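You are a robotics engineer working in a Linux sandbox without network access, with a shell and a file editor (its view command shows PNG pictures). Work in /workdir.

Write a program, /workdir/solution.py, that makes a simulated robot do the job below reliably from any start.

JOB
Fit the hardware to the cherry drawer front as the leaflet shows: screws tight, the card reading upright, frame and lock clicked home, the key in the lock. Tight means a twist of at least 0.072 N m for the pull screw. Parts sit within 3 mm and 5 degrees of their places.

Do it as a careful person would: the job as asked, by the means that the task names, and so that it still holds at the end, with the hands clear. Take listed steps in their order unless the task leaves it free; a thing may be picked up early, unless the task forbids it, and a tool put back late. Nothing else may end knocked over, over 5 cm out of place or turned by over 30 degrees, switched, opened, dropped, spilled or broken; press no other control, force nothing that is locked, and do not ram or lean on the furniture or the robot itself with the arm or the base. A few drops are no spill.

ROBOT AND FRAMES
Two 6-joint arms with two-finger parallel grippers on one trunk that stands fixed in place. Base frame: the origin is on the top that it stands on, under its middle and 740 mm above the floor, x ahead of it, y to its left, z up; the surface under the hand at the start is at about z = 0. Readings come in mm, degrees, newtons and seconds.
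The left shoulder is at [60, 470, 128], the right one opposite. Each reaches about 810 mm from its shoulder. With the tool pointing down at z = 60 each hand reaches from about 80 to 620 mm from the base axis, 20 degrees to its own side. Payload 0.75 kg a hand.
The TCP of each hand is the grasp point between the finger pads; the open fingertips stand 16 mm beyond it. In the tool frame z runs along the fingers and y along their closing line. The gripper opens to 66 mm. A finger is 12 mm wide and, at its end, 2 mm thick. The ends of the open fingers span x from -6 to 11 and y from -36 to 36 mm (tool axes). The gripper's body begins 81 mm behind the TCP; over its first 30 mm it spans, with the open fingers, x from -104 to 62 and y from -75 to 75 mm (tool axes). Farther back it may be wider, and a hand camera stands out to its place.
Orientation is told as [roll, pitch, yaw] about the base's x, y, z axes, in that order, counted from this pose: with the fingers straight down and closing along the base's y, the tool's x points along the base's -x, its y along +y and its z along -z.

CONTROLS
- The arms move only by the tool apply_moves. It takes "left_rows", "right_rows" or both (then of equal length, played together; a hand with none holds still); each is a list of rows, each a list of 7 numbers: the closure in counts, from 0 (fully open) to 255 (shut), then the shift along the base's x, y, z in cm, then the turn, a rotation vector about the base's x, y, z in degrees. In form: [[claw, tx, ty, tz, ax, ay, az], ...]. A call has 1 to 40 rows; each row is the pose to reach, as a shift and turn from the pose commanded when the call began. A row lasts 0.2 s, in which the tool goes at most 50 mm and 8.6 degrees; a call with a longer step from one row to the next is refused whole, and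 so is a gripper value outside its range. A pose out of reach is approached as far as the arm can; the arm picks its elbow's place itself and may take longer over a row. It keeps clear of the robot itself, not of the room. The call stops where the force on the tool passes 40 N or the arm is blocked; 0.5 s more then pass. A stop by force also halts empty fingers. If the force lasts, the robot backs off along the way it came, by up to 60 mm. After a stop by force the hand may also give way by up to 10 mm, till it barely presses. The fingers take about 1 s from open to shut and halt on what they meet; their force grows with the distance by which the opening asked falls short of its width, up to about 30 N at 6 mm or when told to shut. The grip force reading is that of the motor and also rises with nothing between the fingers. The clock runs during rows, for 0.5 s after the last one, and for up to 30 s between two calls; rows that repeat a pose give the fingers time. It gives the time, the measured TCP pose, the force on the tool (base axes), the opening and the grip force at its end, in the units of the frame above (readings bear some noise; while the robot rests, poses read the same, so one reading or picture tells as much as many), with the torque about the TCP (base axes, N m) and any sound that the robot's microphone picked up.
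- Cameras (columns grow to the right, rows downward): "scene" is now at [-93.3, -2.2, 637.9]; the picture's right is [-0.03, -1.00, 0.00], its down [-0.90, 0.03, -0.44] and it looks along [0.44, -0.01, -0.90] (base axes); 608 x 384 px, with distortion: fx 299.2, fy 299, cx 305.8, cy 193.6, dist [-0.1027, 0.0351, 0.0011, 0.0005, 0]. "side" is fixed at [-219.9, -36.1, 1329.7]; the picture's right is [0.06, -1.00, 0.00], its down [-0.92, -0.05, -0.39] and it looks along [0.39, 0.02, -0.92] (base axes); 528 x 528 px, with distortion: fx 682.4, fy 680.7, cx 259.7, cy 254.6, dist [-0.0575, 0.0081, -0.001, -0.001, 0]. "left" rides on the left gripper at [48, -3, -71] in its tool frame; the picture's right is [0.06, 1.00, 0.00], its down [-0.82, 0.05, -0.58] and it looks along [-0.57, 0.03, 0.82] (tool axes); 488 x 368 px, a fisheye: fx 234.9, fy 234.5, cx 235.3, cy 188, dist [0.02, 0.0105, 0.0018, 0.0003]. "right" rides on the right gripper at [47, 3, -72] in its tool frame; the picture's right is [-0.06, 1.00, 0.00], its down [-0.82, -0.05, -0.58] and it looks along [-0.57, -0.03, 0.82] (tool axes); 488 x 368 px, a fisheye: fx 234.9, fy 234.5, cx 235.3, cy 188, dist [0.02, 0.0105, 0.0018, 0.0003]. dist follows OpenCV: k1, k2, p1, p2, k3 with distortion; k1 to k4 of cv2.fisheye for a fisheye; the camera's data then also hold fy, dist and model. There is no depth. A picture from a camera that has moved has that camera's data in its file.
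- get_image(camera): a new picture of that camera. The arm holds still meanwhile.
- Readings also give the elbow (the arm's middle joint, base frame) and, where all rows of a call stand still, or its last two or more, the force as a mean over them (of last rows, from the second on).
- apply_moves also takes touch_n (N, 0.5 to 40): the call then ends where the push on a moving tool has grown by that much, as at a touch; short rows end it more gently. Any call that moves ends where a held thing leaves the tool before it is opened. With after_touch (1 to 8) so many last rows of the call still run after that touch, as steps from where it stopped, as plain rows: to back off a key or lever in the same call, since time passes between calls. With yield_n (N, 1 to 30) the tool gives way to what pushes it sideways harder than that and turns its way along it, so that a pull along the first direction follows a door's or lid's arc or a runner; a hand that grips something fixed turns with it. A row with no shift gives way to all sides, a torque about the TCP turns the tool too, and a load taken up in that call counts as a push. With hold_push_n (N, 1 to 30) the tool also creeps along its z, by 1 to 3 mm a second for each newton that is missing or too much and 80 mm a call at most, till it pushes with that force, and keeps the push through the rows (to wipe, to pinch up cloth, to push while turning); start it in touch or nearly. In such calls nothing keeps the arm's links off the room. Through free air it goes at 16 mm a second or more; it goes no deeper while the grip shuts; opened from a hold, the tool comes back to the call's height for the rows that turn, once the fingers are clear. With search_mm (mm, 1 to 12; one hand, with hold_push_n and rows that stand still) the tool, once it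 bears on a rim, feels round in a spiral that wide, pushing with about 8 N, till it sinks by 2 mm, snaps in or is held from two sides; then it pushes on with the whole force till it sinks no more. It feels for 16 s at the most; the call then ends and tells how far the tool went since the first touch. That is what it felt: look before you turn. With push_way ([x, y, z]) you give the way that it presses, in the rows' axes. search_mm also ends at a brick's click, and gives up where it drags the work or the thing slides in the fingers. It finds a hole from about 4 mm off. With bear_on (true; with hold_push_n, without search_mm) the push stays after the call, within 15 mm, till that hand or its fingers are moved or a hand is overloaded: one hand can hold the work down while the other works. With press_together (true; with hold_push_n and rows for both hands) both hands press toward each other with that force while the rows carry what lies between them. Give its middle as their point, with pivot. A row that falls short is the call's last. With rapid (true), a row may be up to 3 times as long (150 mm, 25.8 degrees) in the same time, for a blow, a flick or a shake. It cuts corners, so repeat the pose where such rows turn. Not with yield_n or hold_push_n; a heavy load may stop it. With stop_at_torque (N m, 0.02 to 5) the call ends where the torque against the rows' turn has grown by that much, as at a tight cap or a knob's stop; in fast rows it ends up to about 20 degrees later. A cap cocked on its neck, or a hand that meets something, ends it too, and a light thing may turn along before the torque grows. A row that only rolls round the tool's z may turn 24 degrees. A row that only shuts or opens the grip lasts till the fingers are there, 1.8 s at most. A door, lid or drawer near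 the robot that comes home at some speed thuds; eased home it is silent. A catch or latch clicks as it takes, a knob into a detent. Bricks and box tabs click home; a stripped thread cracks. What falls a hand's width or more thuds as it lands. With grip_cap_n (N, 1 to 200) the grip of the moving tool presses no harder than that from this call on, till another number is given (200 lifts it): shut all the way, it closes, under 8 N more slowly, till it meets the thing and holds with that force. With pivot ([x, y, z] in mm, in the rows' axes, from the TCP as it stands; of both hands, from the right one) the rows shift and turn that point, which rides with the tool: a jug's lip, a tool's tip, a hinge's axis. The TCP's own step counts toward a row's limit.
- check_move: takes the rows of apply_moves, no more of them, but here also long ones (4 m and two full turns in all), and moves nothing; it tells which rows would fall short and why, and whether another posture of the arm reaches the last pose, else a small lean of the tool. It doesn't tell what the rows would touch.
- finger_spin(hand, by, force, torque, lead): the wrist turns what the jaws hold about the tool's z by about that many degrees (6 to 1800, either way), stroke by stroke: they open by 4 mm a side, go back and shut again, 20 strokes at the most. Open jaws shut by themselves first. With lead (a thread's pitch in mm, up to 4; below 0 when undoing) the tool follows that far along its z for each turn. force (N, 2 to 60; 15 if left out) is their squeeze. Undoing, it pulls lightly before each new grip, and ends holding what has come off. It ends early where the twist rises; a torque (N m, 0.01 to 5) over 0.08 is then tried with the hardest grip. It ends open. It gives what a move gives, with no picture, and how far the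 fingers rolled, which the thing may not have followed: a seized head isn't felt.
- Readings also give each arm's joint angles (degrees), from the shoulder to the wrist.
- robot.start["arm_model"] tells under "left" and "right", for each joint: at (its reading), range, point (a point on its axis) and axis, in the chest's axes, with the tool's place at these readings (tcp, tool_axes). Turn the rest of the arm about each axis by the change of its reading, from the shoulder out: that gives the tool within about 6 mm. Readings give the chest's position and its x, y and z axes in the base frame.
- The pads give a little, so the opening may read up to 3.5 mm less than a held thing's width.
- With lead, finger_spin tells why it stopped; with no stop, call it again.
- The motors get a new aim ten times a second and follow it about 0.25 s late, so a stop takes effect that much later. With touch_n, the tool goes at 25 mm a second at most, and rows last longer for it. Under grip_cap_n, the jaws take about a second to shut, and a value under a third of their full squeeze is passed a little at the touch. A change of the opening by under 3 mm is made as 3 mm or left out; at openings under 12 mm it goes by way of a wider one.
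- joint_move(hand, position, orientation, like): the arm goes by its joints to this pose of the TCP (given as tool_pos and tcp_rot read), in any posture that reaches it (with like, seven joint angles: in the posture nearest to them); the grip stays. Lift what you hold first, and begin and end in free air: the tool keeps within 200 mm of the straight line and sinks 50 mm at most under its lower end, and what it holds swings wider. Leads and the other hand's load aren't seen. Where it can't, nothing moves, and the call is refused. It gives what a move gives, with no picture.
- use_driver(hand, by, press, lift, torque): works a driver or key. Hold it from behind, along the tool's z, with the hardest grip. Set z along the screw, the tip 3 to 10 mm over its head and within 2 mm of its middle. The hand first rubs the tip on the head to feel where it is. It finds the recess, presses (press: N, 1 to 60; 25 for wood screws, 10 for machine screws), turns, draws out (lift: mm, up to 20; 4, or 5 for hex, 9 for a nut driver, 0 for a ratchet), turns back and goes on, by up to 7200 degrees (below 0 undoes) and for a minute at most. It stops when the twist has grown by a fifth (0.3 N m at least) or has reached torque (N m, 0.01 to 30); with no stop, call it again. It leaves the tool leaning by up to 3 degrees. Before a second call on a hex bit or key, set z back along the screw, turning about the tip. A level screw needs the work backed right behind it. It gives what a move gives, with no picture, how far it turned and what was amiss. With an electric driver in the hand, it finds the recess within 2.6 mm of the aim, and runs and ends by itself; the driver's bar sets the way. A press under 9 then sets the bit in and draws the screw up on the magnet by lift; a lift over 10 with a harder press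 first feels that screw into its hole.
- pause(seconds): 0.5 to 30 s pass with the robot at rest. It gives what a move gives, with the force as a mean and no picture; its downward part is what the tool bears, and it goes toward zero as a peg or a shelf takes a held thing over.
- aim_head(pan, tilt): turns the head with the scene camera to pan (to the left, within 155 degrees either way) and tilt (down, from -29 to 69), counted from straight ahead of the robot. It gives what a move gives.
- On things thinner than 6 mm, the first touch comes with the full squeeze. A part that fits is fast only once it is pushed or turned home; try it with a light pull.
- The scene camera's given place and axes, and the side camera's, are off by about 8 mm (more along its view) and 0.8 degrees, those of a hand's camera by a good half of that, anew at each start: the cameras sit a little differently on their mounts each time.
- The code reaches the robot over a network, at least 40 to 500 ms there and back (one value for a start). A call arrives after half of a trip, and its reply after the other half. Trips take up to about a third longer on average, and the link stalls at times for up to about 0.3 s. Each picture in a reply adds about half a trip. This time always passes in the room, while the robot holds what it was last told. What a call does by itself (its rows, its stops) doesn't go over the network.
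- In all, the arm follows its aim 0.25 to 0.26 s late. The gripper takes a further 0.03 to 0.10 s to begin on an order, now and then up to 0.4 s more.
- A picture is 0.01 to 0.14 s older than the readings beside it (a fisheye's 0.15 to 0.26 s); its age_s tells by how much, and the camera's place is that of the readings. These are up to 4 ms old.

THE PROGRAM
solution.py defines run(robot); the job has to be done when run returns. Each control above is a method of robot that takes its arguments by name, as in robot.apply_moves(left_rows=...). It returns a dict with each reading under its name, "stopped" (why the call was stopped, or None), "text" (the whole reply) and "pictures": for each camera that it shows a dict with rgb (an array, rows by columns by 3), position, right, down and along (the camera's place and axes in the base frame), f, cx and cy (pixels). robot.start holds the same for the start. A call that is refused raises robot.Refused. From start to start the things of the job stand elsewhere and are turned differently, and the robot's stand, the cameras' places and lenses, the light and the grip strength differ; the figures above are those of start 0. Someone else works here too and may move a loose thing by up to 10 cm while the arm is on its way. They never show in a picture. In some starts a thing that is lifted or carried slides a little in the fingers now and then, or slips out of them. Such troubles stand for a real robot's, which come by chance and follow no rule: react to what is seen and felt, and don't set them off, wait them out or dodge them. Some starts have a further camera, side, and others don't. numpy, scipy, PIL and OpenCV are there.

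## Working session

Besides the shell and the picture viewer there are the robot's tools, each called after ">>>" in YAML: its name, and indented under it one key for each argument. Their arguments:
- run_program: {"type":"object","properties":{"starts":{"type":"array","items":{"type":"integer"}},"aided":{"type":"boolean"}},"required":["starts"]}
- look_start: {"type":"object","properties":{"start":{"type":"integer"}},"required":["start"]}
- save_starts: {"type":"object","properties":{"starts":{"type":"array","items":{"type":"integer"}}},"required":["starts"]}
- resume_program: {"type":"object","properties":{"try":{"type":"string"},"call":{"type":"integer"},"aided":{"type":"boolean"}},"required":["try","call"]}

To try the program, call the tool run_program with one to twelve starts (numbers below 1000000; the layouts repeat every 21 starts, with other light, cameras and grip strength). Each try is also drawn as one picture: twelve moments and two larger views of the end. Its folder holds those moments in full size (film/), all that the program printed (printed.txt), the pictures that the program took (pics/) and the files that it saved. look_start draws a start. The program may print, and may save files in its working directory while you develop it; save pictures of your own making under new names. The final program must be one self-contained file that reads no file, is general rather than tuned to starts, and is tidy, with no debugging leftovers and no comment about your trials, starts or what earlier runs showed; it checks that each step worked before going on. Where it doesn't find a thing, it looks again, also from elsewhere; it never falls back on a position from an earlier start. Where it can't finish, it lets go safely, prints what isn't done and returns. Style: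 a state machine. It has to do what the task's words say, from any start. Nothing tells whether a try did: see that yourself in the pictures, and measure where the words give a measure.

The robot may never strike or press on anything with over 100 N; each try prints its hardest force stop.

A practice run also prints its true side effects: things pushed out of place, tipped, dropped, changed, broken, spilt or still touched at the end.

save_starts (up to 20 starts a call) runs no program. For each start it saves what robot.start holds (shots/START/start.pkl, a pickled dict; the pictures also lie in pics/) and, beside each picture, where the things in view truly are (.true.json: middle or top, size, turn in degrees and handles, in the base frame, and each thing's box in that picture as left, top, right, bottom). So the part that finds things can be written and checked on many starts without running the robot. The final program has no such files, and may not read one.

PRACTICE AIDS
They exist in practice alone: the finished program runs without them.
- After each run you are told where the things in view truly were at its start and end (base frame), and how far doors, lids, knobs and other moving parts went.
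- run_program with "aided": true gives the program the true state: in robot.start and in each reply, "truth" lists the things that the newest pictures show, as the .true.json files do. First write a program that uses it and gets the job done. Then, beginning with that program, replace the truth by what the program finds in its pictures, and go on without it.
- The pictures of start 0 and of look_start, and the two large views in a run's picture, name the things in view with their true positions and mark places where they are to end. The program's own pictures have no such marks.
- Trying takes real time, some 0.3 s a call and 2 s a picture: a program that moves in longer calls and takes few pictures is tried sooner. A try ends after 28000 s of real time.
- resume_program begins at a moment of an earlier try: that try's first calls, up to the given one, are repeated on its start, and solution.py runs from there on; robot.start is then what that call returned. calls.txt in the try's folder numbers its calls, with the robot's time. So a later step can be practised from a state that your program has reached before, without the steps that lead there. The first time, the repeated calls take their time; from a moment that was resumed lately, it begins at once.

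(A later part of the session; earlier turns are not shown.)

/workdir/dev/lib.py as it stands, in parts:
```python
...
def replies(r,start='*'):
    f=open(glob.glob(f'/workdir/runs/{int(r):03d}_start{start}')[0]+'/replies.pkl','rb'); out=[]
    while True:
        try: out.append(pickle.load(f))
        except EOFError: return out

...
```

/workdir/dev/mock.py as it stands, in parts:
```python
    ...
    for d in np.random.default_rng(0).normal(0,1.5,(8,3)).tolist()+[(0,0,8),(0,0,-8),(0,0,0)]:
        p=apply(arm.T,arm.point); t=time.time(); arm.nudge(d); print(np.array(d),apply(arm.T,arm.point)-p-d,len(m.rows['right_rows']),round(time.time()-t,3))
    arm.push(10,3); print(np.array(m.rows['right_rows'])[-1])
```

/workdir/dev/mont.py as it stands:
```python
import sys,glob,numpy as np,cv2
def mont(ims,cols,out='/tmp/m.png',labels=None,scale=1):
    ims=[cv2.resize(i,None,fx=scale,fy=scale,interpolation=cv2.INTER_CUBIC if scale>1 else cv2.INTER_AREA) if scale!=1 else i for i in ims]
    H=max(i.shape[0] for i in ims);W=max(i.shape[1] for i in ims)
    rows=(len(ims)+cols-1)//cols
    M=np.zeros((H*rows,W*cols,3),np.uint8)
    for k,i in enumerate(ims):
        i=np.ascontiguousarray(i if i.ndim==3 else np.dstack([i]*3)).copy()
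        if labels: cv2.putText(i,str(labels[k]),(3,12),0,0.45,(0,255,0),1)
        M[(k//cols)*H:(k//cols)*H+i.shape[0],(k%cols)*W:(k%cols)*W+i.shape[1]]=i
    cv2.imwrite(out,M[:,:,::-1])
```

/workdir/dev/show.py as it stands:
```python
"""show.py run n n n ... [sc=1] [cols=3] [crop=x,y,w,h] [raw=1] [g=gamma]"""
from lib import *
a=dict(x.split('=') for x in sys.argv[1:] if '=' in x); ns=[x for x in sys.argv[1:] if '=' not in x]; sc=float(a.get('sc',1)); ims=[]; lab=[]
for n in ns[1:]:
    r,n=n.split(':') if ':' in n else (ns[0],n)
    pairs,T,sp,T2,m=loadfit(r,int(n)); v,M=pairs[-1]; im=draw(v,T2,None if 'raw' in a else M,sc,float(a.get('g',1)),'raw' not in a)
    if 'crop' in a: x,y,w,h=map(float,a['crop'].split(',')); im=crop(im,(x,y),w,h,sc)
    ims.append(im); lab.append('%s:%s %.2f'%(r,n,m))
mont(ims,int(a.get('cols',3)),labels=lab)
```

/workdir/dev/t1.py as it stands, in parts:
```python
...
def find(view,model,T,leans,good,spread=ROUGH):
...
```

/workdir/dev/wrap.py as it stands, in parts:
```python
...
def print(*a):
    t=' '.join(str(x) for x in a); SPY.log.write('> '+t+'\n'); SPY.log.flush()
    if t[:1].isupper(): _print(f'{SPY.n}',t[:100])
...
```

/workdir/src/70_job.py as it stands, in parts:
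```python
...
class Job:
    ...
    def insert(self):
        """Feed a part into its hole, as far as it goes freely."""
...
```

>>> run_program:
  starts: [21,22,23,24,25,26]
  aided: true

```text
start 21: the program ran to its end; ended at 753 s after 856 calls; force stops 0; side effects: none; picture: runs/060_start21/film.png
truly, at the start (base frame, mm): cherry drawer front middle [232.0, -15.0, 10.0], turned -83.0 degrees; pull backplate middle [387.0, 289.0, 26.0], turned -88.0 degrees; drawer pull middle [503.0, 293.0, 31.0], turned -88.0 degrees; label card middle [183.0, -358.0, 31.0], turned -52.0 degrees; lock ring middle [328.0, 288.0, 26.0], turned -88.0 degrees; drawer key middle [331.0, 228.0, 25.0], turned -88.0 degrees; pull screw middle [234.0, -257.0, 32.0], turned -78.0 degrees; pull screw middle [273.0, -249.0, 32.0], turned -78.0 degrees; card frame middle [448.0, 291.0, 16.0], turned -88.0 degrees; drawer lock middle [326.0, 348.0, 16.0], turned -88.0 degrees; electric cross screwdriver middle [382.0, -285.0, 159.0], turned -99.0 degrees; hardware board middle [413.0, 290.0, 14.0], turned -88.0 degrees; way bar (green end pushed in: it drives in; red: o middle [377.0, -284.0, 108.0], slid to 5.0 (shut -5.0, open 5.0); screw block middle [253.0, -253.0, 15.0], turned -78.0 degrees; electric cross screwdriver shaft middle [383.0, -285.0, 55.0], turned to -0.0 degrees (shut 0.0, open 360.0); cross screwdriver middle [370.0, -367.0, 101.0], turned -99.0 degrees
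truly, at the end (base frame, mm): cherry drawer front middle [255.0, -1.0, 10.0], turned -6.0 degrees; pull backplate middle [252.0, -35.0, 20.0], turned -5.0 degrees; drawer pull middle [252.0, -35.0, 36.0], turned -5.0 degrees; label card middle [183.0, -358.0, 31.0], turned -52.0 degrees; lock ring middle [328.0, 288.0, 26.0], turned -88.0 degrees; drawer key middle [331.0, 228.0, 25.0], turned -88.0 degrees; pull screw middle [192.0, -29.0, 19.0], turned 35.0 degrees; pull screw middle [312.0, -41.0, 19.0], turned -165.0 degrees; card frame middle [448.0, 291.0, 16.0], turned -88.0 degrees; drawer lock middle [326.0, 348.0, 16.0], turned -88.0 degrees; cross screwdriver middle [370.0, -367.0, 101.0], turned -99.0 degrees; electric cross screwdriver middle [381.0, -282.0, 159.0], turned -99.0 degrees; way bar (green end pushed in: it drives in; red: o middle [377.0, -282.0, 108.0], slid to 5.0 (shut -5.0, open 5.0); card rest middle [183.0, -358.0, 15.0], turned -52.0 degrees; tool block middle [376.0, -327.0, 35.0], turned -99.0 degrees; electric cross screwdriver shaft middle [383.0, -284.0, 55.0], turned to -5462.0 degrees (shut 0.0, open 360.0)
truly, parts that move: way bar (green end pushed in: it drives in; red: o slides from -5 (shut) to 5 (open) mm: 5 at the start, 5 to 5 on the way, 5 at the end; electric cross screwdriver shaft turns from 0 (shut) to 360 (open) degrees: -0 at the start, -5462 to 0.7 on the way, -5462 at the end
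44 Trouble in carry: sim drop 0.20
70 Trouble in carry: the left arm was stopped: stopped in row 18 (left hand): the held thing left the t
427 Trouble in take: the card is out of reach
488 Trouble in take: the card is out of reach
549 Trouble in take: the card is out of reach
610 Trouble in take: the card is out of reach
671 Trouble in take: the card is out of reach
732 Trouble in take: the card is out of reach
793 Trouble in take: the card is out of reach
854 Trouble in take: the card is out of reach
856 Not done: card, frame, ring, lock, key

start 22: the program ran to its end; ended at 828 s after 479 calls; force stops 1, the hardest at 46 N; side effects: hw drivers tipped; hw drivers was pushed out of place; picture: runs/060_start22/film.png
truly, at the start (base frame, mm): cherry drawer front middle [230.0, -6.0, 10.0], turned -100.0 degrees; pull backplate middle [402.0, 297.0, 26.0], turned -87.0 degrees; drawer pull middle [518.0, 303.0, 31.0], turned -87.0 degrees; label card middle [285.0, -395.0, 31.0], turned -99.0 degrees; lock ring middle [343.0, 295.0, 26.0], turned -87.0 degrees; drawer key middle [347.0, 235.0, 25.0], turned -87.0 degrees; pull screw middle [193.0, -251.0, 32.0], turned -101.0 degrees; pull screw middle [232.0, -259.0, 32.0], turned -101.0 degrees; card frame middle [463.0, 300.0, 16.0], turned -87.0 degrees; drawer lock middle [341.0, 355.0, 16.0], turned -87.0 degrees; hardware board middle [428.0, 298.0, 14.0], turned -87.0 degrees; electric cross screwdriver middle [377.0, -309.0, 159.0], turned -89.0 degrees; screw block middle [213.0, -255.0, 15.0], turned -101.0 degrees; way bar (green end pushed in: it drives in; red: o middle [372.0, -309.0, 108.0], slid to 5.0 (shut -5.0, open 5.0); electric cross screwdriver shaft middle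 [378.0, -309.0, 55.0], turned to -0.0 degrees (shut 0.0, open 360.0); tool block middle [379.0, -351.0, 35.0], turned -89.0 degrees
truly, at the end (base frame, mm): cherry drawer front middle [247.0, 44.0, 10.0], turned 6.0 degrees; pull backplate middle [250.0, 10.0, 20.0], turned 6.0 degrees; drawer pull middle [250.0, 10.0, 36.0], turned 6.0 degrees; label card middle [261.0, -301.0, 1.0], turned -99.0 degrees; lock ring middle [343.0, 295.0, 26.0], turned -87.0 degrees; drawer key middle [347.0, 235.0, 25.0], turned -87.0 degrees; pull screw middle [191.0, 4.0, 19.0], turned -8.0 degrees; pull screw middle [310.0, 16.0, 19.0], turned 155.0 degrees; card frame middle [463.0, 300.0, 16.0], turned -87.0 degrees; drawer lock middle [341.0, 355.0, 16.0], turned -87.0 degrees; card rest middle [284.0, -394.0, 15.0], turned -100.0 degrees; screw block middle [202.0, -260.0, 15.0], turned -82.0 degrees; hardware board middle [428.0, 298.0, 14.0], turned -87.0 degrees; cross screwdriver middle [201.0, -172.0, 31.0], turned 99.0 degrees; tool block middle [263.0, -123.0, 37.0], turned -83.0 degrees
truly, parts that move: way bar (green end pushed in: it drives in; red: o slides from -5 (shut) to 5 (open) mm: 5 at the start, 5 to 5 on the way, 5 at the end; electric cross screwdriver shaft turns from 0 (shut) to 360 (open) degrees: -0 at the start, -5513.6 to -0 on the way, -5512.6 at the end
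47 Trouble in carry: sim drop 0.57
383 Trouble in carry: sim drop 0.24
394 Trouble in take: the right arm was stopped: stopped in row 4 (right hand): the force on the tool pas
419 Trouble in carry: the right arm was stopped: stopped in row 6 (right hand): the held thing left the 
426 Trouble in take: the card is not where it lay
456 Trouble in carry: the right arm was stopped: stopped in row 8 (right hand): the held thing left the 
462 Trouble in take: the card is not where it lay
470 Trouble in take: the card is not where it lay
476 Trouble in take: the card is not where it lay
479 Not done: card, frame, ring, lock, key

start 23: the program ran to its end; ended at 1054 s after 697 calls; force stops 0; side effects: none; picture: runs/060_start23/film.png
truly, at the start (base frame, mm): cherry drawer front middle [312.0, -54.0, 10.0], turned -99.0 degrees; pull backplate middle [349.0, 267.0, 26.0], turned -97.0 degrees; drawer pull middle [464.0, 254.0, 31.0], turned -97.0 degrees; label card middle [138.0, -329.0, 31.0], turned -53.0 degrees; lock ring middle [290.0, 273.0, 26.0], turned -97.0 degrees; drawer key middle [284.0, 214.0, 25.0], turned -97.0 degrees; pull screw middle [331.0, -298.0, 32.0], turned -106.0 degrees; pull screw middle [370.0, -310.0, 32.0], turned -106.0 degrees; card frame middle [409.0, 260.0, 16.0], turned -97.0 degrees; drawer lock middle [297.0, 333.0, 16.0], turned -97.0 degrees; hardware board middle [374.0, 264.0, 14.0], turned -97.0 degrees; electric cross screwdriver middle [520.0, -276.0, 159.0], turned -116.0 degrees; way bar (green end pushed in: it drives in; red: o middle [516.0, -274.0, 108.0], slid to 5.0 (shut -5.0, open 5.0); screw block middle [350.0, -304.0, 15.0], turned -106.0 degrees; cross screwdriver middle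 [485.0, -351.0, 101.0], turned -116.0 degrees; tool block middle [503.0, -314.0, 35.0], turned -116.0 degrees
truly, at the end (base frame, mm): cherry drawer front middle [272.0, -20.0, 10.0], turned 5.0 degrees; pull backplate middle [275.0, -54.0, 20.0], turned 5.0 degrees; drawer pull middle [275.0, -54.0, 36.0], turned 5.0 degrees; label card middle [269.0, 12.0, 18.0], turned 5.0 degrees; lock ring middle [333.0, 188.0, 18.0], turned -61.0 degrees; drawer key middle [284.0, 214.0, 25.0], turned -97.0 degrees; pull screw middle [215.0, -60.0, 19.0], turned 11.0 degrees; pull screw middle [335.0, -49.0, 19.0], turned 138.0 degrees; card frame middle [269.0, 11.0, 19.0], turned 5.0 degrees; drawer lock middle [297.0, 333.0, 16.0], turned -97.0 degrees; cross screwdriver middle [485.0, -351.0, 101.0], turned -116.0 degrees; card rest middle [138.0, -329.0, 15.0], turned -53.0 degrees; screw block middle [350.0, -304.0, 15.0], turned -106.0 degrees; electric cross screwdriver middle [521.0, -273.0, 159.0], turned -117.0 degrees; hardware board middle [374.0, 264.0, 14.0], turned -97.0 degrees; way bar (green end pushed in: it drives in; red: o middle [517.0, -272.0, 108.0], slid to 5.0 (shut -5.0, open 5.0)
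truly, parts that move: way bar (green end pushed in: it drives in; red: o slides from -5 (shut) to 5 (open) mm: 5 at the start, 5 to 5 on the way, 5 at the end; electric cross screwdriver shaft turns from 0 (shut) to 360 (open) degrees: -0 at the start, -4840.5 to -0 on the way, -4840.5 at the end
50 Trouble in carry: sim drop 0.33
70 Trouble in carry: the left arm was stopped: stopped in row 18 (left hand): the held thing left the t
404 Trouble in carry: sim drop 0.84
502 Trouble in carry: sim drop 0.51
574 Trouble in carry: sim drop 0.41
589 Trouble in take: the fingers missed the ring
605 Trouble in take: the fingers missed the ring
626 Trouble in take: the fingers missed the ring
642 Trouble in take: the fingers missed the ring
661 Trouble in take: the fingers missed the ring
678 Trouble in take: the fingers missed the ring
694 Trouble in take: the fingers missed the ring
697 Not done: ring, lock, key

start 24: the program ran to its end; ended at 1195 s after 746 calls; force stops 0; side effects: none; picture: runs/060_start24/film.png
truly, at the start (base frame, mm): cherry drawer front middle [288.0, -52.0, 10.0], turned -87.0 degrees; pull backplate middle [198.0, 244.0, 26.0], turned -82.0 degrees; drawer pull middle [313.0, 261.0, 31.0], turned -82.0 degrees; label card middle [312.0, -425.0, 31.0], turned -101.0 degrees; lock ring middle [140.0, 235.0, 26.0], turned -82.0 degrees; drawer key middle [150.0, 176.0, 25.0], turned -82.0 degrees; pull screw middle [343.0, -302.0, 32.0], turned -79.0 degrees; pull screw middle [382.0, -295.0, 32.0], turned -79.0 degrees; card frame middle [259.0, 253.0, 16.0], turned -82.0 degrees; drawer lock middle [131.0, 295.0, 16.0], turned -82.0 degrees; electric cross screwdriver middle [467.0, -298.0, 159.0], turned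 -80.0 degrees; way bar (green end pushed in: it drives in; red: o middle [463.0, -299.0, 108.0], slid to 5.0 (shut -5.0, open 5.0); hardware board middle [224.0, 248.0, 14.0], turned -82.0 degrees; screw block middle [363.0, -298.0, 15.0], turned -79.0 degrees; electric cross screwdriver shaft middle [468.0, -298.0, 55.0], turned to -0.0 degrees (shut 0.0, open 360.0); tool block middle [476.0, -340.0, 35.0], turned -80.0 degrees
truly, at the end (base frame, mm): cherry drawer front middle [271.0, -19.0, 10.0], turned 5.0 degrees; pull backplate middle [273.0, -52.0, 20.0], turned 5.0 degrees; drawer pull middle [273.0, -53.0, 36.0], turned 5.0 degrees; label card middle [268.0, 14.0, 18.0], turned 5.0 degrees; lock ring middle [382.0, 23.0, 20.0], turned 63.0 degrees; drawer key middle [150.0, 176.0, 25.0], turned -82.0 degrees; pull screw middle [214.0, -58.0, 19.0], turned -31.0 degrees; pull screw middle [333.0, -47.0, 19.0], turned -123.0 degrees; card frame middle [268.0, 13.0, 19.0], turned 5.0 degrees; drawer lock middle [131.0, 295.0, 16.0], turned -82.0 degrees; card rest middle [312.0, -425.0, 15.0], turned -101.0 degrees; cross screwdriver middle [484.0, -380.0, 101.0], turned -80.0 degrees; electric cross screwdriver middle [471.0, -298.0, 159.0], turned -79.0 degrees; way bar (green end pushed in: it drives in; red: o middle [465.0, -299.0, 109.0], slid to 5.0 (shut -5.0, open 5.0); screw block middle [360.0, -301.0, 15.0], turned -82.0 degrees; hardware board middle [224.0, 248.0, 14.0], turned -82.0 degrees
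truly, parts that move: way bar (green end pushed in: it drives in; red: o slides from -5 (shut) to 5 (open) mm: 5 at the start, 5 to 5 on the way, 5 at the end; electric cross screwdriver shaft turns from 0 (shut) to 360 (open) degrees: -0 at the start, -4937 to -0 on the way, -4937 at the end
46 Trouble in carry: sim drop 0.44
313 Trouble in drive: the screw did not run in
380 Trouble in carry: sim drop 0.43
400 Trouble in take: the card has slipped out of the fingers
507 Trouble in carry: sim drop 0.21
531 Trouble in carry: the left arm was stopped: stopped in row 17 (left hand): the held thing left the t
599 Trouble in carry: sim drop 0.59
641 Trouble in check: the ring lies beside its place
657 Trouble in take: the fingers missed the ring
674 Trouble in take: the fingers missed the ring
696 Trouble in take: the fingers missed the ring
703 Trouble in take: the left arm was stopped: out of reach
722 Trouble in take: the fingers missed the ring
743 Trouble in take: the fingers missed the ring
746 Not done: ring, lock, key

start 25: the program ran to its end; ended at 753 s after 441 calls; force stops 0; side effects: none; picture: runs/060_start25/film.png
truly, at the start (base frame, mm): cherry drawer front middle [262.0, -42.0, 10.0], turned -92.0 degrees; pull backplate middle [297.0, 278.0, 26.0], turned -58.0 degrees; drawer pull middle [396.0, 339.0, 31.0], turned -58.0 degrees; label card middle [188.0, -380.0, 31.0], turned -74.0 degrees; lock ring middle [247.0, 247.0, 26.0], turned -58.0 degrees; drawer key middle [279.0, 197.0, 25.0], turned -58.0 degrees; pull screw middle [245.0, -263.0, 32.0], turned -99.0 degrees; pull screw middle [284.0, -270.0, 32.0], turned -99.0 degrees; card frame middle [349.0, 310.0, 16.0], turned -58.0 degrees; drawer lock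 middle [215.0, 298.0, 16.0], turned -58.0 degrees; hardware board middle [319.0, 292.0, 14.0], turned -58.0 degrees; electric cross screwdriver middle [497.0, -235.0, 159.0], turned -123.0 degrees; screw block middle [264.0, -266.0, 15.0], turned -99.0 degrees; cross screwdriver middle [452.0, -305.0, 101.0], turned -123.0 degrees; tool block middle [475.0, -271.0, 35.0], turned -123.0 degrees; drawer front leaflet middle [711.0, -47.0, 133.0], turned -95.0 degrees
truly, at the end (base frame, mm): cherry drawer front middle [259.0, -24.0, 10.0], turned 15.0 degrees; pull backplate middle [267.0, -57.0, 20.0], turned 15.0 degrees; drawer pull middle [267.0, -57.0, 36.0], turned 15.0 degrees; label card middle [242.0, -27.0, 22.0], turned 9.0 degrees; lock ring middle [247.0, 248.0, 26.0], turned -58.0 degrees; drawer key middle [279.0, 197.0, 25.0], turned -58.0 degrees; pull screw middle [209.0, -73.0, 19.0], turned -41.0 degrees; pull screw middle [325.0, -42.0, 19.0], turned 127.0 degrees; card frame middle [349.0, 311.0, 16.0], turned -58.0 degrees; drawer lock middle [215.0, 299.0, 16.0], turned -58.0 degrees; card rest middle [188.0, -380.0, 15.0], turned -74.0 degrees; cross screwdriver middle [453.0, -305.0, 101.0], turned -123.0 degrees; hardware board middle [319.0, 292.0, 14.0], turned -58.0 degrees; screw block middle [264.0, -268.0, 15.0], turned -99.0 degrees; electric cross screwdriver middle [498.0, -231.0, 159.0], turned -123.0 degrees; way bar (green end pushed in: it drives in; red: o middle [494.0, -230.0, 108.0], slid to 5.0 (shut -5.0, open 5.0)
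truly, parts that move: way bar (green end pushed in: it drives in; red: o slides from -5 (shut) to 5 (open) mm: 5 at the start, 5 to 5 on the way, 5 at the end; electric cross screwdriver shaft turns from 0 (shut) to 360 (open) degrees: -0 at the start, -4846.7 to 0.1 on the way, -4846.5 at the end
47 Trouble in carry: sim drop 0.43
342 Trouble in carry: sim drop 0.82
348 Trouble in take: the card is not where it lay
372 Trouble in take: the fingers missed the card
396 Trouble in take: the fingers missed the card
402 Trouble in take: the card is not where it lay
426 Trouble in take: the fingers missed the card
432 Trouble in take: the card is not where it lay
438 Trouble in take: the card is not where it lay
441 Not done: card, frame, ring, lock, key

start 26: the program ran to its end; ended at 182 s after 79 calls; force stops 0; side effects: none; picture: runs/060_start26/film.png
truly, at the start (base frame, mm): cherry drawer front middle [316.0, -47.0, 10.0], turned -112.0 degrees; pull backplate middle [312.0, 271.0, 26.0], turned -92.0 degrees; drawer pull middle [428.0, 266.0, 31.0], turned -92.0 degrees; label card middle [176.0, -336.0, 31.0], turned -55.0 degrees; lock ring middle [253.0, 273.0, 26.0], turned -92.0 degrees; drawer key middle [252.0, 213.0, 25.0], turned -92.0 degrees; pull screw middle [263.0, -298.0, 32.0], turned -96.0 degrees; pull screw middle [303.0, -302.0, 32.0], turned -96.0 degrees; card frame middle [373.0, 268.0, 16.0], turned -92.0 degrees; drawer lock middle [256.0, 333.0, 16.0], turned -92.0 degrees; hardware board middle [338.0, 270.0, 14.0], turned -92.0 degrees; electric cross screwdriver middle [444.0, -309.0, 159.0], turned -94.0 degrees; way bar (green end pushed in: it drives in; red: o middle [440.0, -308.0, 108.0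], slid to 5.0 (shut -5.0, open 5.0); electric cross screwdriver shaft middle [445.0, -309.0, 55.0], turned to -0.0 degrees (shut 0.0, open 360.0); screw block middle [283.0, -300.0, 15.0], turned -96.0 degrees; drawer front leaflet middle [685.0, -48.0, 133.0], turned -84.0 degrees
truly, at the end (base frame, mm): cherry drawer front middle [316.0, -47.0, 10.0], turned -112.0 degrees; pull backplate middle [312.0, 271.0, 26.0], turned -92.0 degrees; drawer pull middle [428.0, 266.0, 31.0], turned -92.0 degrees; label card middle [176.0, -336.0, 31.0], turned -55.0 degrees; lock ring middle [253.0, 273.0, 26.0], turned -92.0 degrees; drawer key middle [252.0, 213.0, 25.0], turned -92.0 degrees; pull screw middle [263.0, -298.0, 32.0], turned -96.0 degrees; pull screw middle [303.0, -302.0, 32.0], turned -96.0 degrees; card frame middle [373.0, 268.0, 16.0], turned -92.0 degrees; drawer lock middle [256.0, 333.0, 16.0], turned -92.0 degrees; cross screwdriver middle [439.0, -392.0, 101.0], turned -94.0 degrees; electric cross screwdriver middle [444.0, -309.0, 159.0], turned -94.0 degrees; card rest middle [176.0, -336.0, 15.0], turned -55.0 degrees; way bar (green end pushed in: it drives in; red: o middle [440.0, -308.0, 108.0], slid to 5.0 (shut -5.0, open 5.0); screw block middle [283.0, -300.0, 15.0], turned -96.0 degrees; tool block middle [442.0, -351.0, 35.0], turned -94.0 degrees
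truly, parts that move: way bar (green end pushed in: it drives in; red: o slides from -5 (shut) to 5 (open) mm: 5 at the start, 5 to 5 on the way, 5 at the end; electric cross screwdriver shaft turns from 0 (shut) to 360 (open) degrees: -0 at the start, -0 to -0 on the way, -0 at the end
15 Trouble in turn_front: the left arm was stopped: out of reach
23 Trouble in turn_front: the left arm was stopped: out of reach
30 Trouble in turn_front: the left arm was stopped: out of reach
39 Trouble in turn_front: the left arm was stopped: out of reach
50 Trouble in turn_front: the left arm was stopped: out of reach
61 Trouble in turn_front: the left arm was stopped: out of reach
70 Trouble in turn_front: the left arm was stopped: out of reach
77 Trouble in turn_front: the left arm was stopped: out of reach
79 Not done: plate, pull, near screw, far screw, tightening, card, frame, ring, lock, key
```

```bash
cd /workdir && python3 dev/lg.py 60 start=26 to=24 all=1 w=330 | cut -c1-400; python3 dev/lg.py 60 start=21 from=360 to=370 all=1 w=400 | cut -c1-500; cat src/60_turn.py
```

```text
##### /060_start26
=== prepare None @0 t=0.0
1 5.0 mv [] r [239.2 -468.8 284.1] [0.1 0.1 0.0] F[4.6 0.0 2.9] w66.0 g0.0
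2 8.6 mv [] l [240.4 467.9 283.4] [0.3 0.4 0.0] F[4.2 -1.7 3.7] w66.0 g0.0
3 9.6 mv [] l [240.4 467.9 283.4] [0.3 0.4 0.0] F[4.6 -2.4 3.9] w66.0 g0.0
5 11.1 mv [] l [240.4 468.0 283.4] [0.2 0.3 0.1] F[2.5 -1.4 2.1] w42.0 g0.0
 1:.967 12.4 mv [] r [238.9 -468.7 284.0] [0.1 0.1 0.0] F[2.5 1.4 1.7] w66.0 g0.1
9 13.9 mv [] r [238.9 -468.5 284.0] [0.0 0.1 0.0] F[2.3 -1.4 3.2] w42.0 g0.0
 2:.99=== turn_front None @10 t=13.9
11 15.5 aim_head [('pan' 0) ('tilt' 60)]
13 22.6 mv [] l [342.4 27.4 161.6] [-0.1 0.1 0.0] F[0.7 0.2 0.5] w66.0 g0.0
 3:.8715 24.8 mv [] l [439.0 25.9 83.6] [1.9 -1.7 0.1] F[-0.6 0.9 5.1] w0.0 g24.0 ['left hand out of reach approached as far as the arm can: row 6 (row 6: the arm is stretched; short by 10.0 mm and 0.0 degrees)']
> truth [ 239. -468. 284.] [('cherry drawer front' [316.0 -47.0 10.0] -112.0 0)]
> Trouble in turn_front: the left arm was stopped: out of reach
=== recover None @15 t=24.8
16 27.2 mv [] l [431.0 34.3 107.9] [2.6 -0.8 0.4] F[9.4 -11.6 0.3] w0.0 g24.0
=== turn_front None @16 t=27.2
17 32.4 mv [] l [237.7 468.7 277.3] [3.1 -0.7 -0.1] F[2.9 -2.4 3.3] w0.0 g24.5
18 33.5 aim_head [('pan' 0) ('tilt' 60)]
20 40.5 mv [] l [343.1 27.0 162.5] [2.6 -1.6 -0.2] F[9.5 -15.1 6.6] w66.0 g0.0
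 4:.8922 43.3 mv [] l [445.5 29.4 63.6] [3.0 -1.3 0.0] F[3.6 -3.6 -0.6] w0.0 g24.0
23 44.9 mv [] l [446.7 25.4 81.3] [0.9 -2.5 0.2] F[-3.9 4.4 2.2] w0.0 g23.9 ['left hand out of reach approached as far as the arm can: row 5 (row 5: the arm is stretched; short by 9.0 mm and 1.0 degrees)']
> truth [ 239. -468. 284.] [('cherry drawer front' [316.0 -47.0 10.0] -112.0 0)]
> Trouble in turn_front: the left arm was stopped: out of reach
=== recover None @23 t=44.9
24 47.1 mv [] l [439.9 32.7 108.7] [1.3 -2.3 0.3] F[10.6 -11.8 -2.2] w0.0 g23.9
=== turn_front None @24 t=47.1
##### /060_start21
360 626.2 mv [] r [387.9 -282.8 223.6] [-1.1 -0.4 -10.0] F[6.4 3.3 3.9] w41.5 g31.8
361 628.1 mv [] r [387.9 -282.9 223.2] [-1.0 -0.4 -10.0] F[-2.5 -0.7 -2.9] w41.5 g32.2
 394:.94 395:.90> driver [ 1.9 -0.1 163.0] 0.8
 396:.83> dock [-1.0 -0.1 -1.0]
363 631.0 mv [] r [387.0 -284.3 171.7] [-1.0 -0.7 -9.8] F[4.5 2.7 0.5] w41.5 g31.4
364 633.1 mv [] r [386.7 -284.3 168.7] [-1.0 -0.8 -9.8] F[4.6 2.6 2.1] w41.5 g32.1
365 635.0 mv [] r [387.0 -284.2 168.7] [-1.0 -1.0 -9.7] F[1.3 -1.7 2.8] w41.5 g32.0
> dock [-1.8 1.4 -1.5]
366 637.4 mv [] r [386.9 -284.3 168.8] [-1.0 -1.0 -9.7] F[-0.1 0.9 0.6] w65.7 g0.1
367 640.0 mv [] r [387.3 -281.0 279.4] [-0.7 -1.0 -9.9] F[-2.1 -1.6 -2.5] w65.7 g0.2
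=== choose tightening @367 t=640.0
=== take card @367 t=640.0
368 640.0 check_move [] r None None FNone wNone gNone ["right hand would fall short: row 11 (row 11: the arm would meet the robot's body; short by 39.0 mm and 0.0 degrees; no clear posture reaches the last pose from here; it does with the tool turned by [-30.0 4.0 0.0] degrees about the base axes)"]
369 640.0 check_move [] r None None FNone wNone gNone ["right hand would fall short: row 5 (row 5: the arm would meet the robot's body; short by 41.0 mm and 0.0 degrees; no clear posture reaches the last pose from here; it does with the tool turned by [-18.0 24.0 0.0] degrees about the base axes)"]
370 640.0 check_move [] r None None FNone wNone gNone ["right hand would fall short: row 11 (row 11: the arm would meet the robot's body; short by 38.0 mm and 0.0 degrees; no clear posture reaches the last pose from here; it does with the tool turned by [-30.0 4.0 0.0] degrees about the base axes)"]


# ---------------------------------------------------------------- planning the front's turn

# Footprints (x, y, width, depth) of what stands round the front.
FOOTPRINTS = {'board': (0, 0, 190, 240), 'screws': (0, 0, 50, 80), 'card': (0, 0, 80, 60), 'driver': (42, 0, 190, 70)}
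TRUNK_RADIUS = 62
PUSH_POINTS = {'left': (-110, 78), 'right': (95, -78)}      # where the fingers push, in the front's frame


def on_front(states, point):
    """Where a point of the front lies for front states (..., [x, y, yaw])."""
    c, s = np.cos(np.radians(states[..., 2])), np.sin(np.radians(states[..., 2]))
    return states[..., :2] + np.stack([c * point[0] - s * point[1], s * point[0] + c * point[1]], -1)


def overreach(states, left, right):
    """How far the worst of the front's working points lies beyond easy reach of the arm that serves it."""
    needs = ((left, (LOCK_X, CARD_ROW), 555), (left, (0, PULL_ROW), 550), (right, (0, CARD_ROW), 560),
             (right, (SCREW_X, PULL_ROW), 500), (right, (-SCREW_X, PULL_ROW), 500))
    return np.max([norm(on_front(states, p) - arm.shoulder, axis=-1) - limit for arm, p, limit in needs], 0)


def plan_turn(places, left, right):
    """The best way to swing the front's lock end forward between two fingers that push its long sides.
    While it turns they can also shift it sideways. Returns its states [x, y, yaw] along the way."""
    start = np.array([*places['front'][:2, 3], heading(places['front'])])
    rim = [apply(places[name], rectangle(x, y, 0, w, h, (w // 14, h // 14), ANY)[:, :3])
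           for name, (x, y, w, h) in FOOTPRINTS.items() if name in places]
    rim = np.vstack(rim + [circle(0, 0, 0, TRUNK_RADIUS, 16, ANY)[:, :3]])[:, :2]
    drifts = np.repeat(box(*[spaced(100, 25)] * 3), 6, axis=1)
    best = (np.inf, None)
    for goal in np.arange(max(start[2] + 6, -24), max(start[2] + 7, 13), 6):
        yaws = np.linspace(start[2], goal, 19)
        sideways = np.radians((yaws[1:] + yaws[:-1]) / 2)
        steps = drifts[..., None] * np.c_[-np.sin(sideways), np.cos(sideways)] * np.radians(yaws[1] - yaws[0])
        centres = start[:2] + np.cumsum(np.concatenate([0 * steps[:, :1], steps], 1), 1)
        states = np.concatenate([centres, np.broadcast_to(yaws[:, None], (len(centres), 19, 1))], -1)
        away = rim - centres[:, :, None]
        c, s = np.cos(np.radians(yaws))[:, None], np.sin(np.radians(yaws))[:, None]
        gap = np.maximum(abs(c * away[..., 0] + s * away[..., 1]) - 170, abs(c * away[..., 1] - s * away[..., 0]) - 72)
        hands = {arm: on_front(states, PUSH_POINTS[arm.side]) for arm in (left, right)}
        cost = (overreach(states[:, -1], left, right) + .5 * np.maximum(14 - gap.min(-1), 0).sum(-1)
                + .02 * abs(drifts).mean(-1)
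                + sum(np.maximum(norm(p - arm.shoulder, axis=-1) - 570, 0).max(-1) for arm, p in hands.items())
                + np.maximum(115 - norm(hands[right] - places['driver'][:2, 3], axis=-1), 0).max(-1))
        if cost.min() < best[0]:
            best = (cost.min(), states[cost.argmin()])
    return best[1]
```

```bash
cd /workdir && grep -h -A3 "=== take card" runs/054_start0/log.txt | cut -c1-300; grep -h "grasp gap" runs/054_start0/log.txt | sed -n 5,12p; python3 - <<'E'
import sys; sys.path.insert(0,'dev')
from lib import *
import re
R=replies(60,21)
for n,k,kw,o in R:
    if 367<n<430 and k=='check_move':
        pass
L=[l for l in open('runs/060_start21/log.txt') if 'check_move' in l][:75]
import collections
print(collections.Counter(re.sub(r'\d+','N',l[l.find('["'):][:110]) for l in L))
for l in L[4:64:5]: print(re.findall(r'row (\d+) \(|short by ([\d.]+) mm|by (\[.*?\])',l))
print([ (n,len(kw['right_rows'])) for n,k,kw,o in R if k=='check_move' and n>367][:12])
E
grep -h "truly\|label card" runs/054_start0/log.txt | head -3 | cut -c1-200
```

```text
=== take card after call 338 t=521.3
339 521.3 check_move [] r None None FNone wNone gNone  ["right hand would fall short: row 11 (row 11: the arm would meet the robot's body; short by 41.0 mm and 0.0 degrees; no clear posture reaches the last pose from here; it does with the tool turned by [-30.0, 4.0, 0.0] degrees about the base axes
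340 521.3 check_move [] r None None FNone wNone gNone  ["right hand would fall short: row 5 (row 5: the arm would meet the robot's body; short by 43.0 mm and 0.0 degrees; no clear posture reaches the last pose from here; it does with the tool turned by [-18.0, 24.0, 0.0] degrees about the base axes)
341 521.3 check_move [] r None None FNone wNone gNone  ["right hand would fall short: row 11 (row 11: the arm would meet the robot's body; short by 9.0 mm and 0.0 degrees; no clear posture reaches the last pose from here; it does with the tool turned by [-12.0, -9.0, 0.0] degrees about the base axes
> grasp gap 57.2864800206105 spin 21.433295684791148 [-2.78  0.   27.59] [  0. -10.   0.]
> grasp gap 52.22977521297071 spin 23.992204716529614 [-2.78  0.   27.59] [  0. -10.   0.]
> grasp gap 17.81140213280966 spin 28.031070165663067 [-2.78  0.   27.59] [  0. -10.   0.]
> grasp gap 18.622121242213865 spin 29.464113948875195 [-2.78  0.   27.59] [  0. -10.   0.]
> grasp gap 122.91066955564045 spin 47.527098537576194 [-32.    0.   15.1] [-0.01  0.    0.02]
> grasp gap 112.30925186466223 spin 53.845675528895356 [-29.47   0.    15.56] [-0.    0.    0.02]
> grasp gap 433.97843869732526 spin -60.09142570303915 [ 0.   0.  16.8] [0. 0. 0.]
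> grasp gap 436.41742205114224 spin -60.303833253874046 [ 0.   0.  16.8] [0. 0. 0.]
Counter({'["right hand would fall short: row N (row N: the arm would meet the robot\'s body; short by N.N mm and N.N d': 40, '["right hand would fall short: row N (row N: the arm would meet the robot\'s body; short by N.N mm and N.N deg': 35})
[('11', '', ''), ('', '38.0', ''), ('', '', '[-30.0, 4.0, 0.0]')]
[('5', '', ''), ('', '34.0', ''), ('', '', '[-18.0, 24.0, 0.0]')]
[('11', '', ''), ('', '27.0', ''), ('', '', '[-14.0, 1.0, -5.0]')]
[('11', '', ''), ('', '34.0', ''), ('', '', '[-28.0, 2.0, -10.0]')]
[('11', '', ''), ('', '39.0', ''), ('', '', '[-29.0, 4.0, 4.0]')]
[('5', '', ''), ('', '34.0', ''), ('', '', '[-17.0, 23.0, 10.0]')]
[('5', '', ''), ('', '44.0', ''), ('', '', '[-15.0, 21.0, 15.0]')]
[('11', '', ''), ('', '39.0', ''), ('', '', '[-29.0, 4.0, 4.0]')]
[('5', '', ''), ('', '41.0', ''), ('', '', '[-17.0, 23.0, 10.0]')]
[('11', '', ''), ('', '36.0', ''), ('', '', '[-29.0, 3.0, 8.0]')]
[('5', '', ''), ('', '44.0', ''), ('', '', '[-17.0, 22.0, -11.0]')]
[('11', '', ''), ('', '38.0', ''), ('', '', '[-29.0, 3.0, 8.0]')]
[(368, 11), (369, 5), (370, 11), (371, 5), (372, 11), (373, 5), (374, 11), (375, 11), (376, 11), (377, 5), (378, 11), (379, 11)]
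```

```bash
cd /workdir && for s in 21 23; do python3 dev/lg.py 60 start=$s from=40 to=92 held=1 w=170 | cut -c1-250; done
```

```text
##### /060_start21
 16:.99 17:.97 18:.67> held [ 0.3 0.1 -0.0] [-0.0 -0.4 0.0] 0.9
=== carry plate @41 t=91.5
> truth [366. 267. 76.] [('pull backplate' [365.0 254.0 22.0] -82.0 17)]
> Trouble in carry: sim drop 0.2
=== recover plate @44 t=96.3
=== seek plate @46 t=100.8
 19:.27> hunt [366.9 250.9 18.8] -79.2 [-14.8 -2.0] 1.0
=== take plate @48 t=102.3
> grasp gap 427.7 spin -38.1 [-16. 0. 16.] [0. 0. 0.]
 20:1.00 21:1.00> grasp gap 426.4 spin -37.5 [-16. 0. 16.] [0. 0. 0.]
 22:1.00 23:1.00 24:1.00 25:1.00 26:1.00 27:1.00> grasp [-0.3 0.4 -0.6]
> width 27.3
 28:.99 29:.99 30:.82> held [-0.0 0.2 0.4] [-0.0 -0.0 -0.3] 0.9
 31:.95 32:.95 33:.90> held [-0.0 0.2 0.3] [-0.1 -0.0 -0.3] 0.9
=== carry plate @69 t=134.1
70 139.3 mv [] l [237.1 -34.9 86.5] [2.2 -1.6 -5.7] F[2.1 -6.3 1.7] w0.0 g25.2 stopped in row 18 (left hand): the held thing left the tool; the commanded pose is now the 
> truth [237. -35. 86.] [('pull backplate' [240.0 -12.0 21.0] -21.0 0)]
> Trouble in carry: the left arm was stopped: stopped in row 18 (left hand): the held thing left the tool
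=== recover plate @70 t=139.3
=== seek plate @72 t=143.3
 34:.09> hunt [242.9 -14.5 19.6] -18.4 [0.0 1.1 ] 1.0
=== take plate @74 t=144.8
> grasp gap 178.0 spin 52.4 [-16. 0. 16.] [0. 0. 0.]
 35:1.00 36:1.00> grasp gap 177.2 spin 52.6 [-16. 0. 16.] [0. 0. 0.]
 37:1.00 38:1.00 39:1.00 40:1.00 41:.99 42:.99> grasp [ 0.1 -0.5 -0.4]
> width 27.3
##### /060_start23
 11:.82 12:1.00> grasp [-1. -0.4 -0.1]
> width 27.4
 13:1.00 14:1.00 15:.99> held [ 0.1 0.1 -0.1 ] [-0.1 -0.2 0.1] 1.0
 16:1.00 17:1.00 18:.83> held [ 0.1 0.1 -0.2] [-0.1 -0.3 0.1] 1.0
=== carry plate @47 t=96.7
> truth [324. 198. 78.] [('pull backplate' [327.0 186.0 18.0] -71.0 0)]
> Trouble in carry: sim drop 0.3
=== recover plate @50 t=101.4
=== seek plate @52 t=105.5
 19:.23> hunt [326.6 184.2 16.2] -71.4 [1.0 0.0] 1.0
=== take plate @54 t=106.9
> grasp gap 379.6 spin -26.2 [-16. 0. 16.] [0. 0. 0.]
 20:1.00 21:1.00> grasp gap 378.5 spin -26.1 [-16. 0. 16.] [0. 0. 0.]
 22:1.00 23:1.00 24:1.00 25:1.00 26:1.00 27:1.00> grasp [-0.3 0.2 -0.6]
> width 27.4
 28:1.00 29:1.00 30:1.00> held [-0.4 0.2 0.1] [-0.1 0.2 0.1 ] 1.0
 31:.97 32:.97 33:.97> held [-0.3 0.1 0.0] [-0.1 0.1 0.0] 0.9
=== carry plate @69 t=125.4
70 129.9 mv [] l [256.8 -40.1 83.2] [0.6 0.3 -0.2] F[1.7 -3.6 0.2] w0.0 g15.5 stopped in row 18 (left hand): the held thing left the tool; the commanded pose is now the m
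> truth [257. -40. 83.] [('pull backplate' [268.0 -38.0 21.0] -4.0 0)]
> Trouble in carry: the left arm was stopped: stopped in row 18 (left hand): the held thing left the tool
=== recover plate @70 t=129.9
=== seek plate @72 t=134.1
 34:.58> hunt [270.0 -34.5 18.6] -4.5 [0.3 1.2] 1.0
=== take plate @74 t=135.4
> grasp gap 206.3 spin 63.7 [-16. 0. 16.] [0. 0. 0.]
 35:1.00 36:1.00> grasp gap 205.2 spin 63.9 [-16. 0. 16.] [0. 0. 0.]
 37:1.00 38:1.00 39:1.00 40:1.00 41:.99 42:.99> grasp [-0.0 1.0 -0.4]
> width 27.4
 43:1.00 44:1.00 45:1.00> held [ 0.0 -0.5 -0.1] [-0.2 0.0 -0.2] 1.0
 46:1.00 47:1.00 48:.81> held [ 0.0 -0.4 -0.1] [-0.2 0.0 -0.2] 1.0
=== carry plate @91 t=157.6
```

```bash
cd /workdir && python3 dev/lg.py 60 start=23 from=570 to=626 held=1 w=170 | cut -c1-250; python3 dev/lg.py 60 start=24 from=598 to=660 held=1 w=170 | cut -c1-250
```

```text
##### /060_start23
 586:.67 587:.69 588:.20> held [-0.0 -0.0 0.8] [-0.2 -0.4 -0. ] 0.6
=== carry ring @571 t=882.3
> truth [326. 181. 81.] [('lock ring' [324.0 183.0 18.0] -60.0 0)]
> Trouble in carry: sim drop 0.4
=== recover ring @574 t=887.7
=== seek ring @576 t=891.9
 589:.00> hunt [327.0 176.3 1.0] -60.3 [ 1.7 -0.2] 0.8
=== take ring @578 t=893.3
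> grasp gap 340.5 spin 1.6 [ 0. 0. 17.2] [0. 0. 0.]
 590:.67 591:.52> grasp gap 339.3 spin 0.5 [ 0. 0. 17.2] [0. 0. 0.]
 592:.73 593:.72 594:.77 595:.78 596:.78 597:.75> grasp [ 1.1 -0.1 -1.8]
> width 0.0
> truth [325. 181. 38.] [('lock ring' [324.0 183.0 18.0] -60.0 0)]
> Trouble in take: the fingers missed the ring
=== recover ring @589 t=906.6
=== seek ring @591 t=910.2
 598:.00> hunt [322.6 182.1 25.2] -58.6 [10.7 4.1] 0.7
=== take ring @593 t=912.0
> grasp gap 348.0 spin -1.6 [ 0. 0. 17.2] [0. 0. 0.]
 599:.68 600:.67> grasp gap 338.9 spin 0.3 [ 0. 0. 17.2] [0. 0. 0.]
 601:.77 602:.73 603:.80 604:.82 605:.80 606:.83> grasp [-0.0 1.6 -0.9]
> width 0.0
> truth [327. 181. 38.] [('lock ring' [324.0 183.0 18.0] -60.0 0)]
> Trouble in take: the fingers missed the ring
=== recover ring @605 t=927.2
=== seek ring @607 t=930.4
 607:.00> hunt [325.4 179.9 13.1] -73.7 [-12. -2.6] 0.7
=== take ring @609 t=932.1
> grasp gap 367.9 spin -4.8 [ 0. 0. 17.2] [0. 0. 0.]
 608:.68 609:.68> grasp gap 341.0 spin 7.3 [ 0. 0. 17.2] [0. 0. 0.]
 610:.72 611:.70 612:.83 613:.82 614:.82 615:.82> grasp [ 0.7 0.4 -1.0]
> width 0.0
> truth [324. 182. 37.] [('lock ring' [331.0 188.0 18.0] -60.0 0)]
> Trouble in take: the fingers missed the ring
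=== recover ring @626 t=955.7
##### /060_start24
> truth [295. 98. 82.] [('lock ring' [294.0 98.0 2.0] -27.0 0)]
> Trouble in carry: sim drop 0.5
=== recover ring @599 t=984.9
=== seek ring @601 t=988.7
 667:.25> hunt [294.3 95.8 4.1] -42.4 [5.4 1.2] 0.8
=== take ring @603 t=990.1
> grasp gap 287.7 spin -2.4 [ 0. 0. 17.2] [0. 0. 0.]
 668:.72 669:.72> grasp gap 281.2 spin -1.2 [ 0. 0. 17.2] [0. 0. 0.]
 670:.90 671:.92 672:.97 673:.97 674:1.00 675:1.00> grasp [-0.4 0.6 -1.2]
> width 28.1
 676:.32 677:.40 678:.40> held [ 0. -0. 0.] [-0. 0. -0.] 0.4
 679:.39 680:.34 681:.34> held [-0. -0. 0.] [ 0. 0. -0.] 0.3
=== carry ring @620 t=1012.6
 682:.25 683:.42 684:.41> held [-0. -0. 0.] [ 0. 0. -0.] 0.4
 685:.96> off [ -1.4 -11.6 52.7 1.5 -0.5 0.6]
 686:.44 687:.38 688:.56> held [-0.5 0.2 -6.2] [ 0.1 -0.1 0.0] 0.5
 689:1.00> off [0.8 1.8 1.7 0.8 0.6 0.2]
=== lay ring @624 t=1018.6
 690:.52 691:.44 692:.36> held [-0.7 0.3 -5.2] [ 0. -0.1 0.0] 0.5
 693:1.00> off [-0.6 -0.3 5.8 0.7 0.5 0.0]
 694:.39 695:.43 696:.39> held [-0.7 0.3 -5.2] [ 0. -0.1 0.0] 0.4
 697:1.00> off [-0.4 -0.1 4.4 0.6 0.4 0.1]
 698:.46 699:.32 700:.27> held [-0.7 0.3 -5.2] [ 0. -0.1 0.0] 0.4
 701:1.00> off [ 0.0 -0.0 3.8 0.5 0.4 0.2]
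 702:.38 703:.47 704:.37> held [-0.7 0.3 -5.2] [ 0. -0.1 0.0] 0.4
 705:1.00> off [-0.3 0.3 -0.5 0.4 0.4 0.2]
=== let_go ring @637 t=1035.0
=== check ring @640 t=1040.2
 706:1.00 707:.60 708:.60> lies [-2.4 -0.3 3.3 -0.0 -0. -0. ] 0.6
> truth [389. 28. 67.] [('lock ring' [381.0 24.0 21.0] 51.0 4)]
> Trouble in check: the ring lies beside its place
=== recover ring @641 t=1040.2
=== seek ring @643 t=1043.6
 709:.16> hunt [383.5 27.2 21.3] 4.1 [ -0.0 -14.6] 0.6
=== take ring @645 t=1045.2
> grasp gap 137.2 spin -0.5 [ 0. 0. 17.2] [0. 0. 0.]
 710:.63 711:.63> grasp gap 134.9 spin -0.3 [ 0. 0. 17.2] [0. 0. 0.]
 712:.62 713:.63 714:.73 715:.77 716:.77 717:.77> grasp [-0.2 0.5 0.8 ]
> width 5.6
> truth [376. 16. 39.] [('lock ring' [383.0 25.0 23.0] 52.0 7)]
> Trouble in take: the fingers missed the ring
=== recover ring @657 t=1064.0
=== seek ring @659 t=1067.2
```

```bash
cd /workdir && python3 dev/show.py 60.23 586 593 597 606 60.24:675 60.24:677 60.24:688 60.24:708 60.24:717 sc=1.6 cols=3 crop=95,90,290,250
```

```text
(no output)
```

View /tmp/m.png

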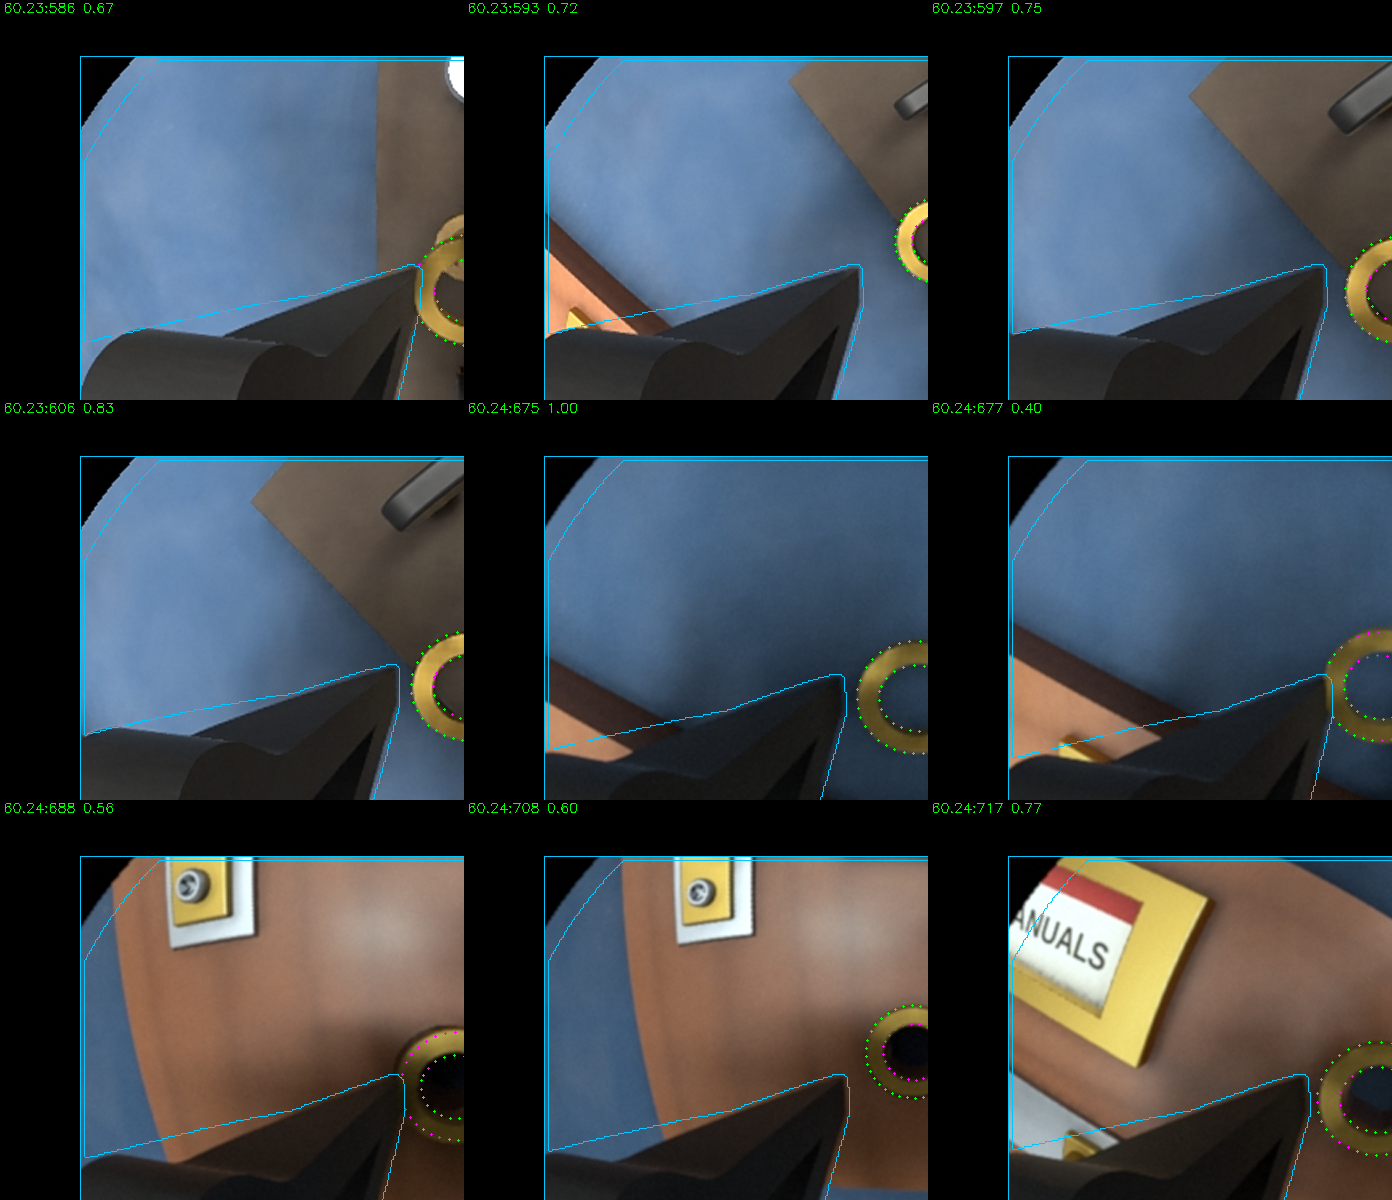

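```bash
cd /workdir && grep -n -A8 "def with_yellowness" src/20_camera.py; python3 dev/show.py 60.23 586 597 606 60.24:675 60.24:677 60.24:688 60.24:708 60.24:717 sc=3.4 cols=4 crop=238,215,110,110
```

```text
5:def with_yellowness(rgb):
6-    """The picture with a fourth channel that tells brass from wood and steel, in light and shade alike."""
7-    return np.dstack([rgb, 70 * np.log((rgb[..., 1] + 12) / (rgb[..., 2] + 12))])
8-
9-
10-class View:
11-    """One picture with its lens and its pose T in the base frame."""
12-
13-    def __init__(self, picture):
```

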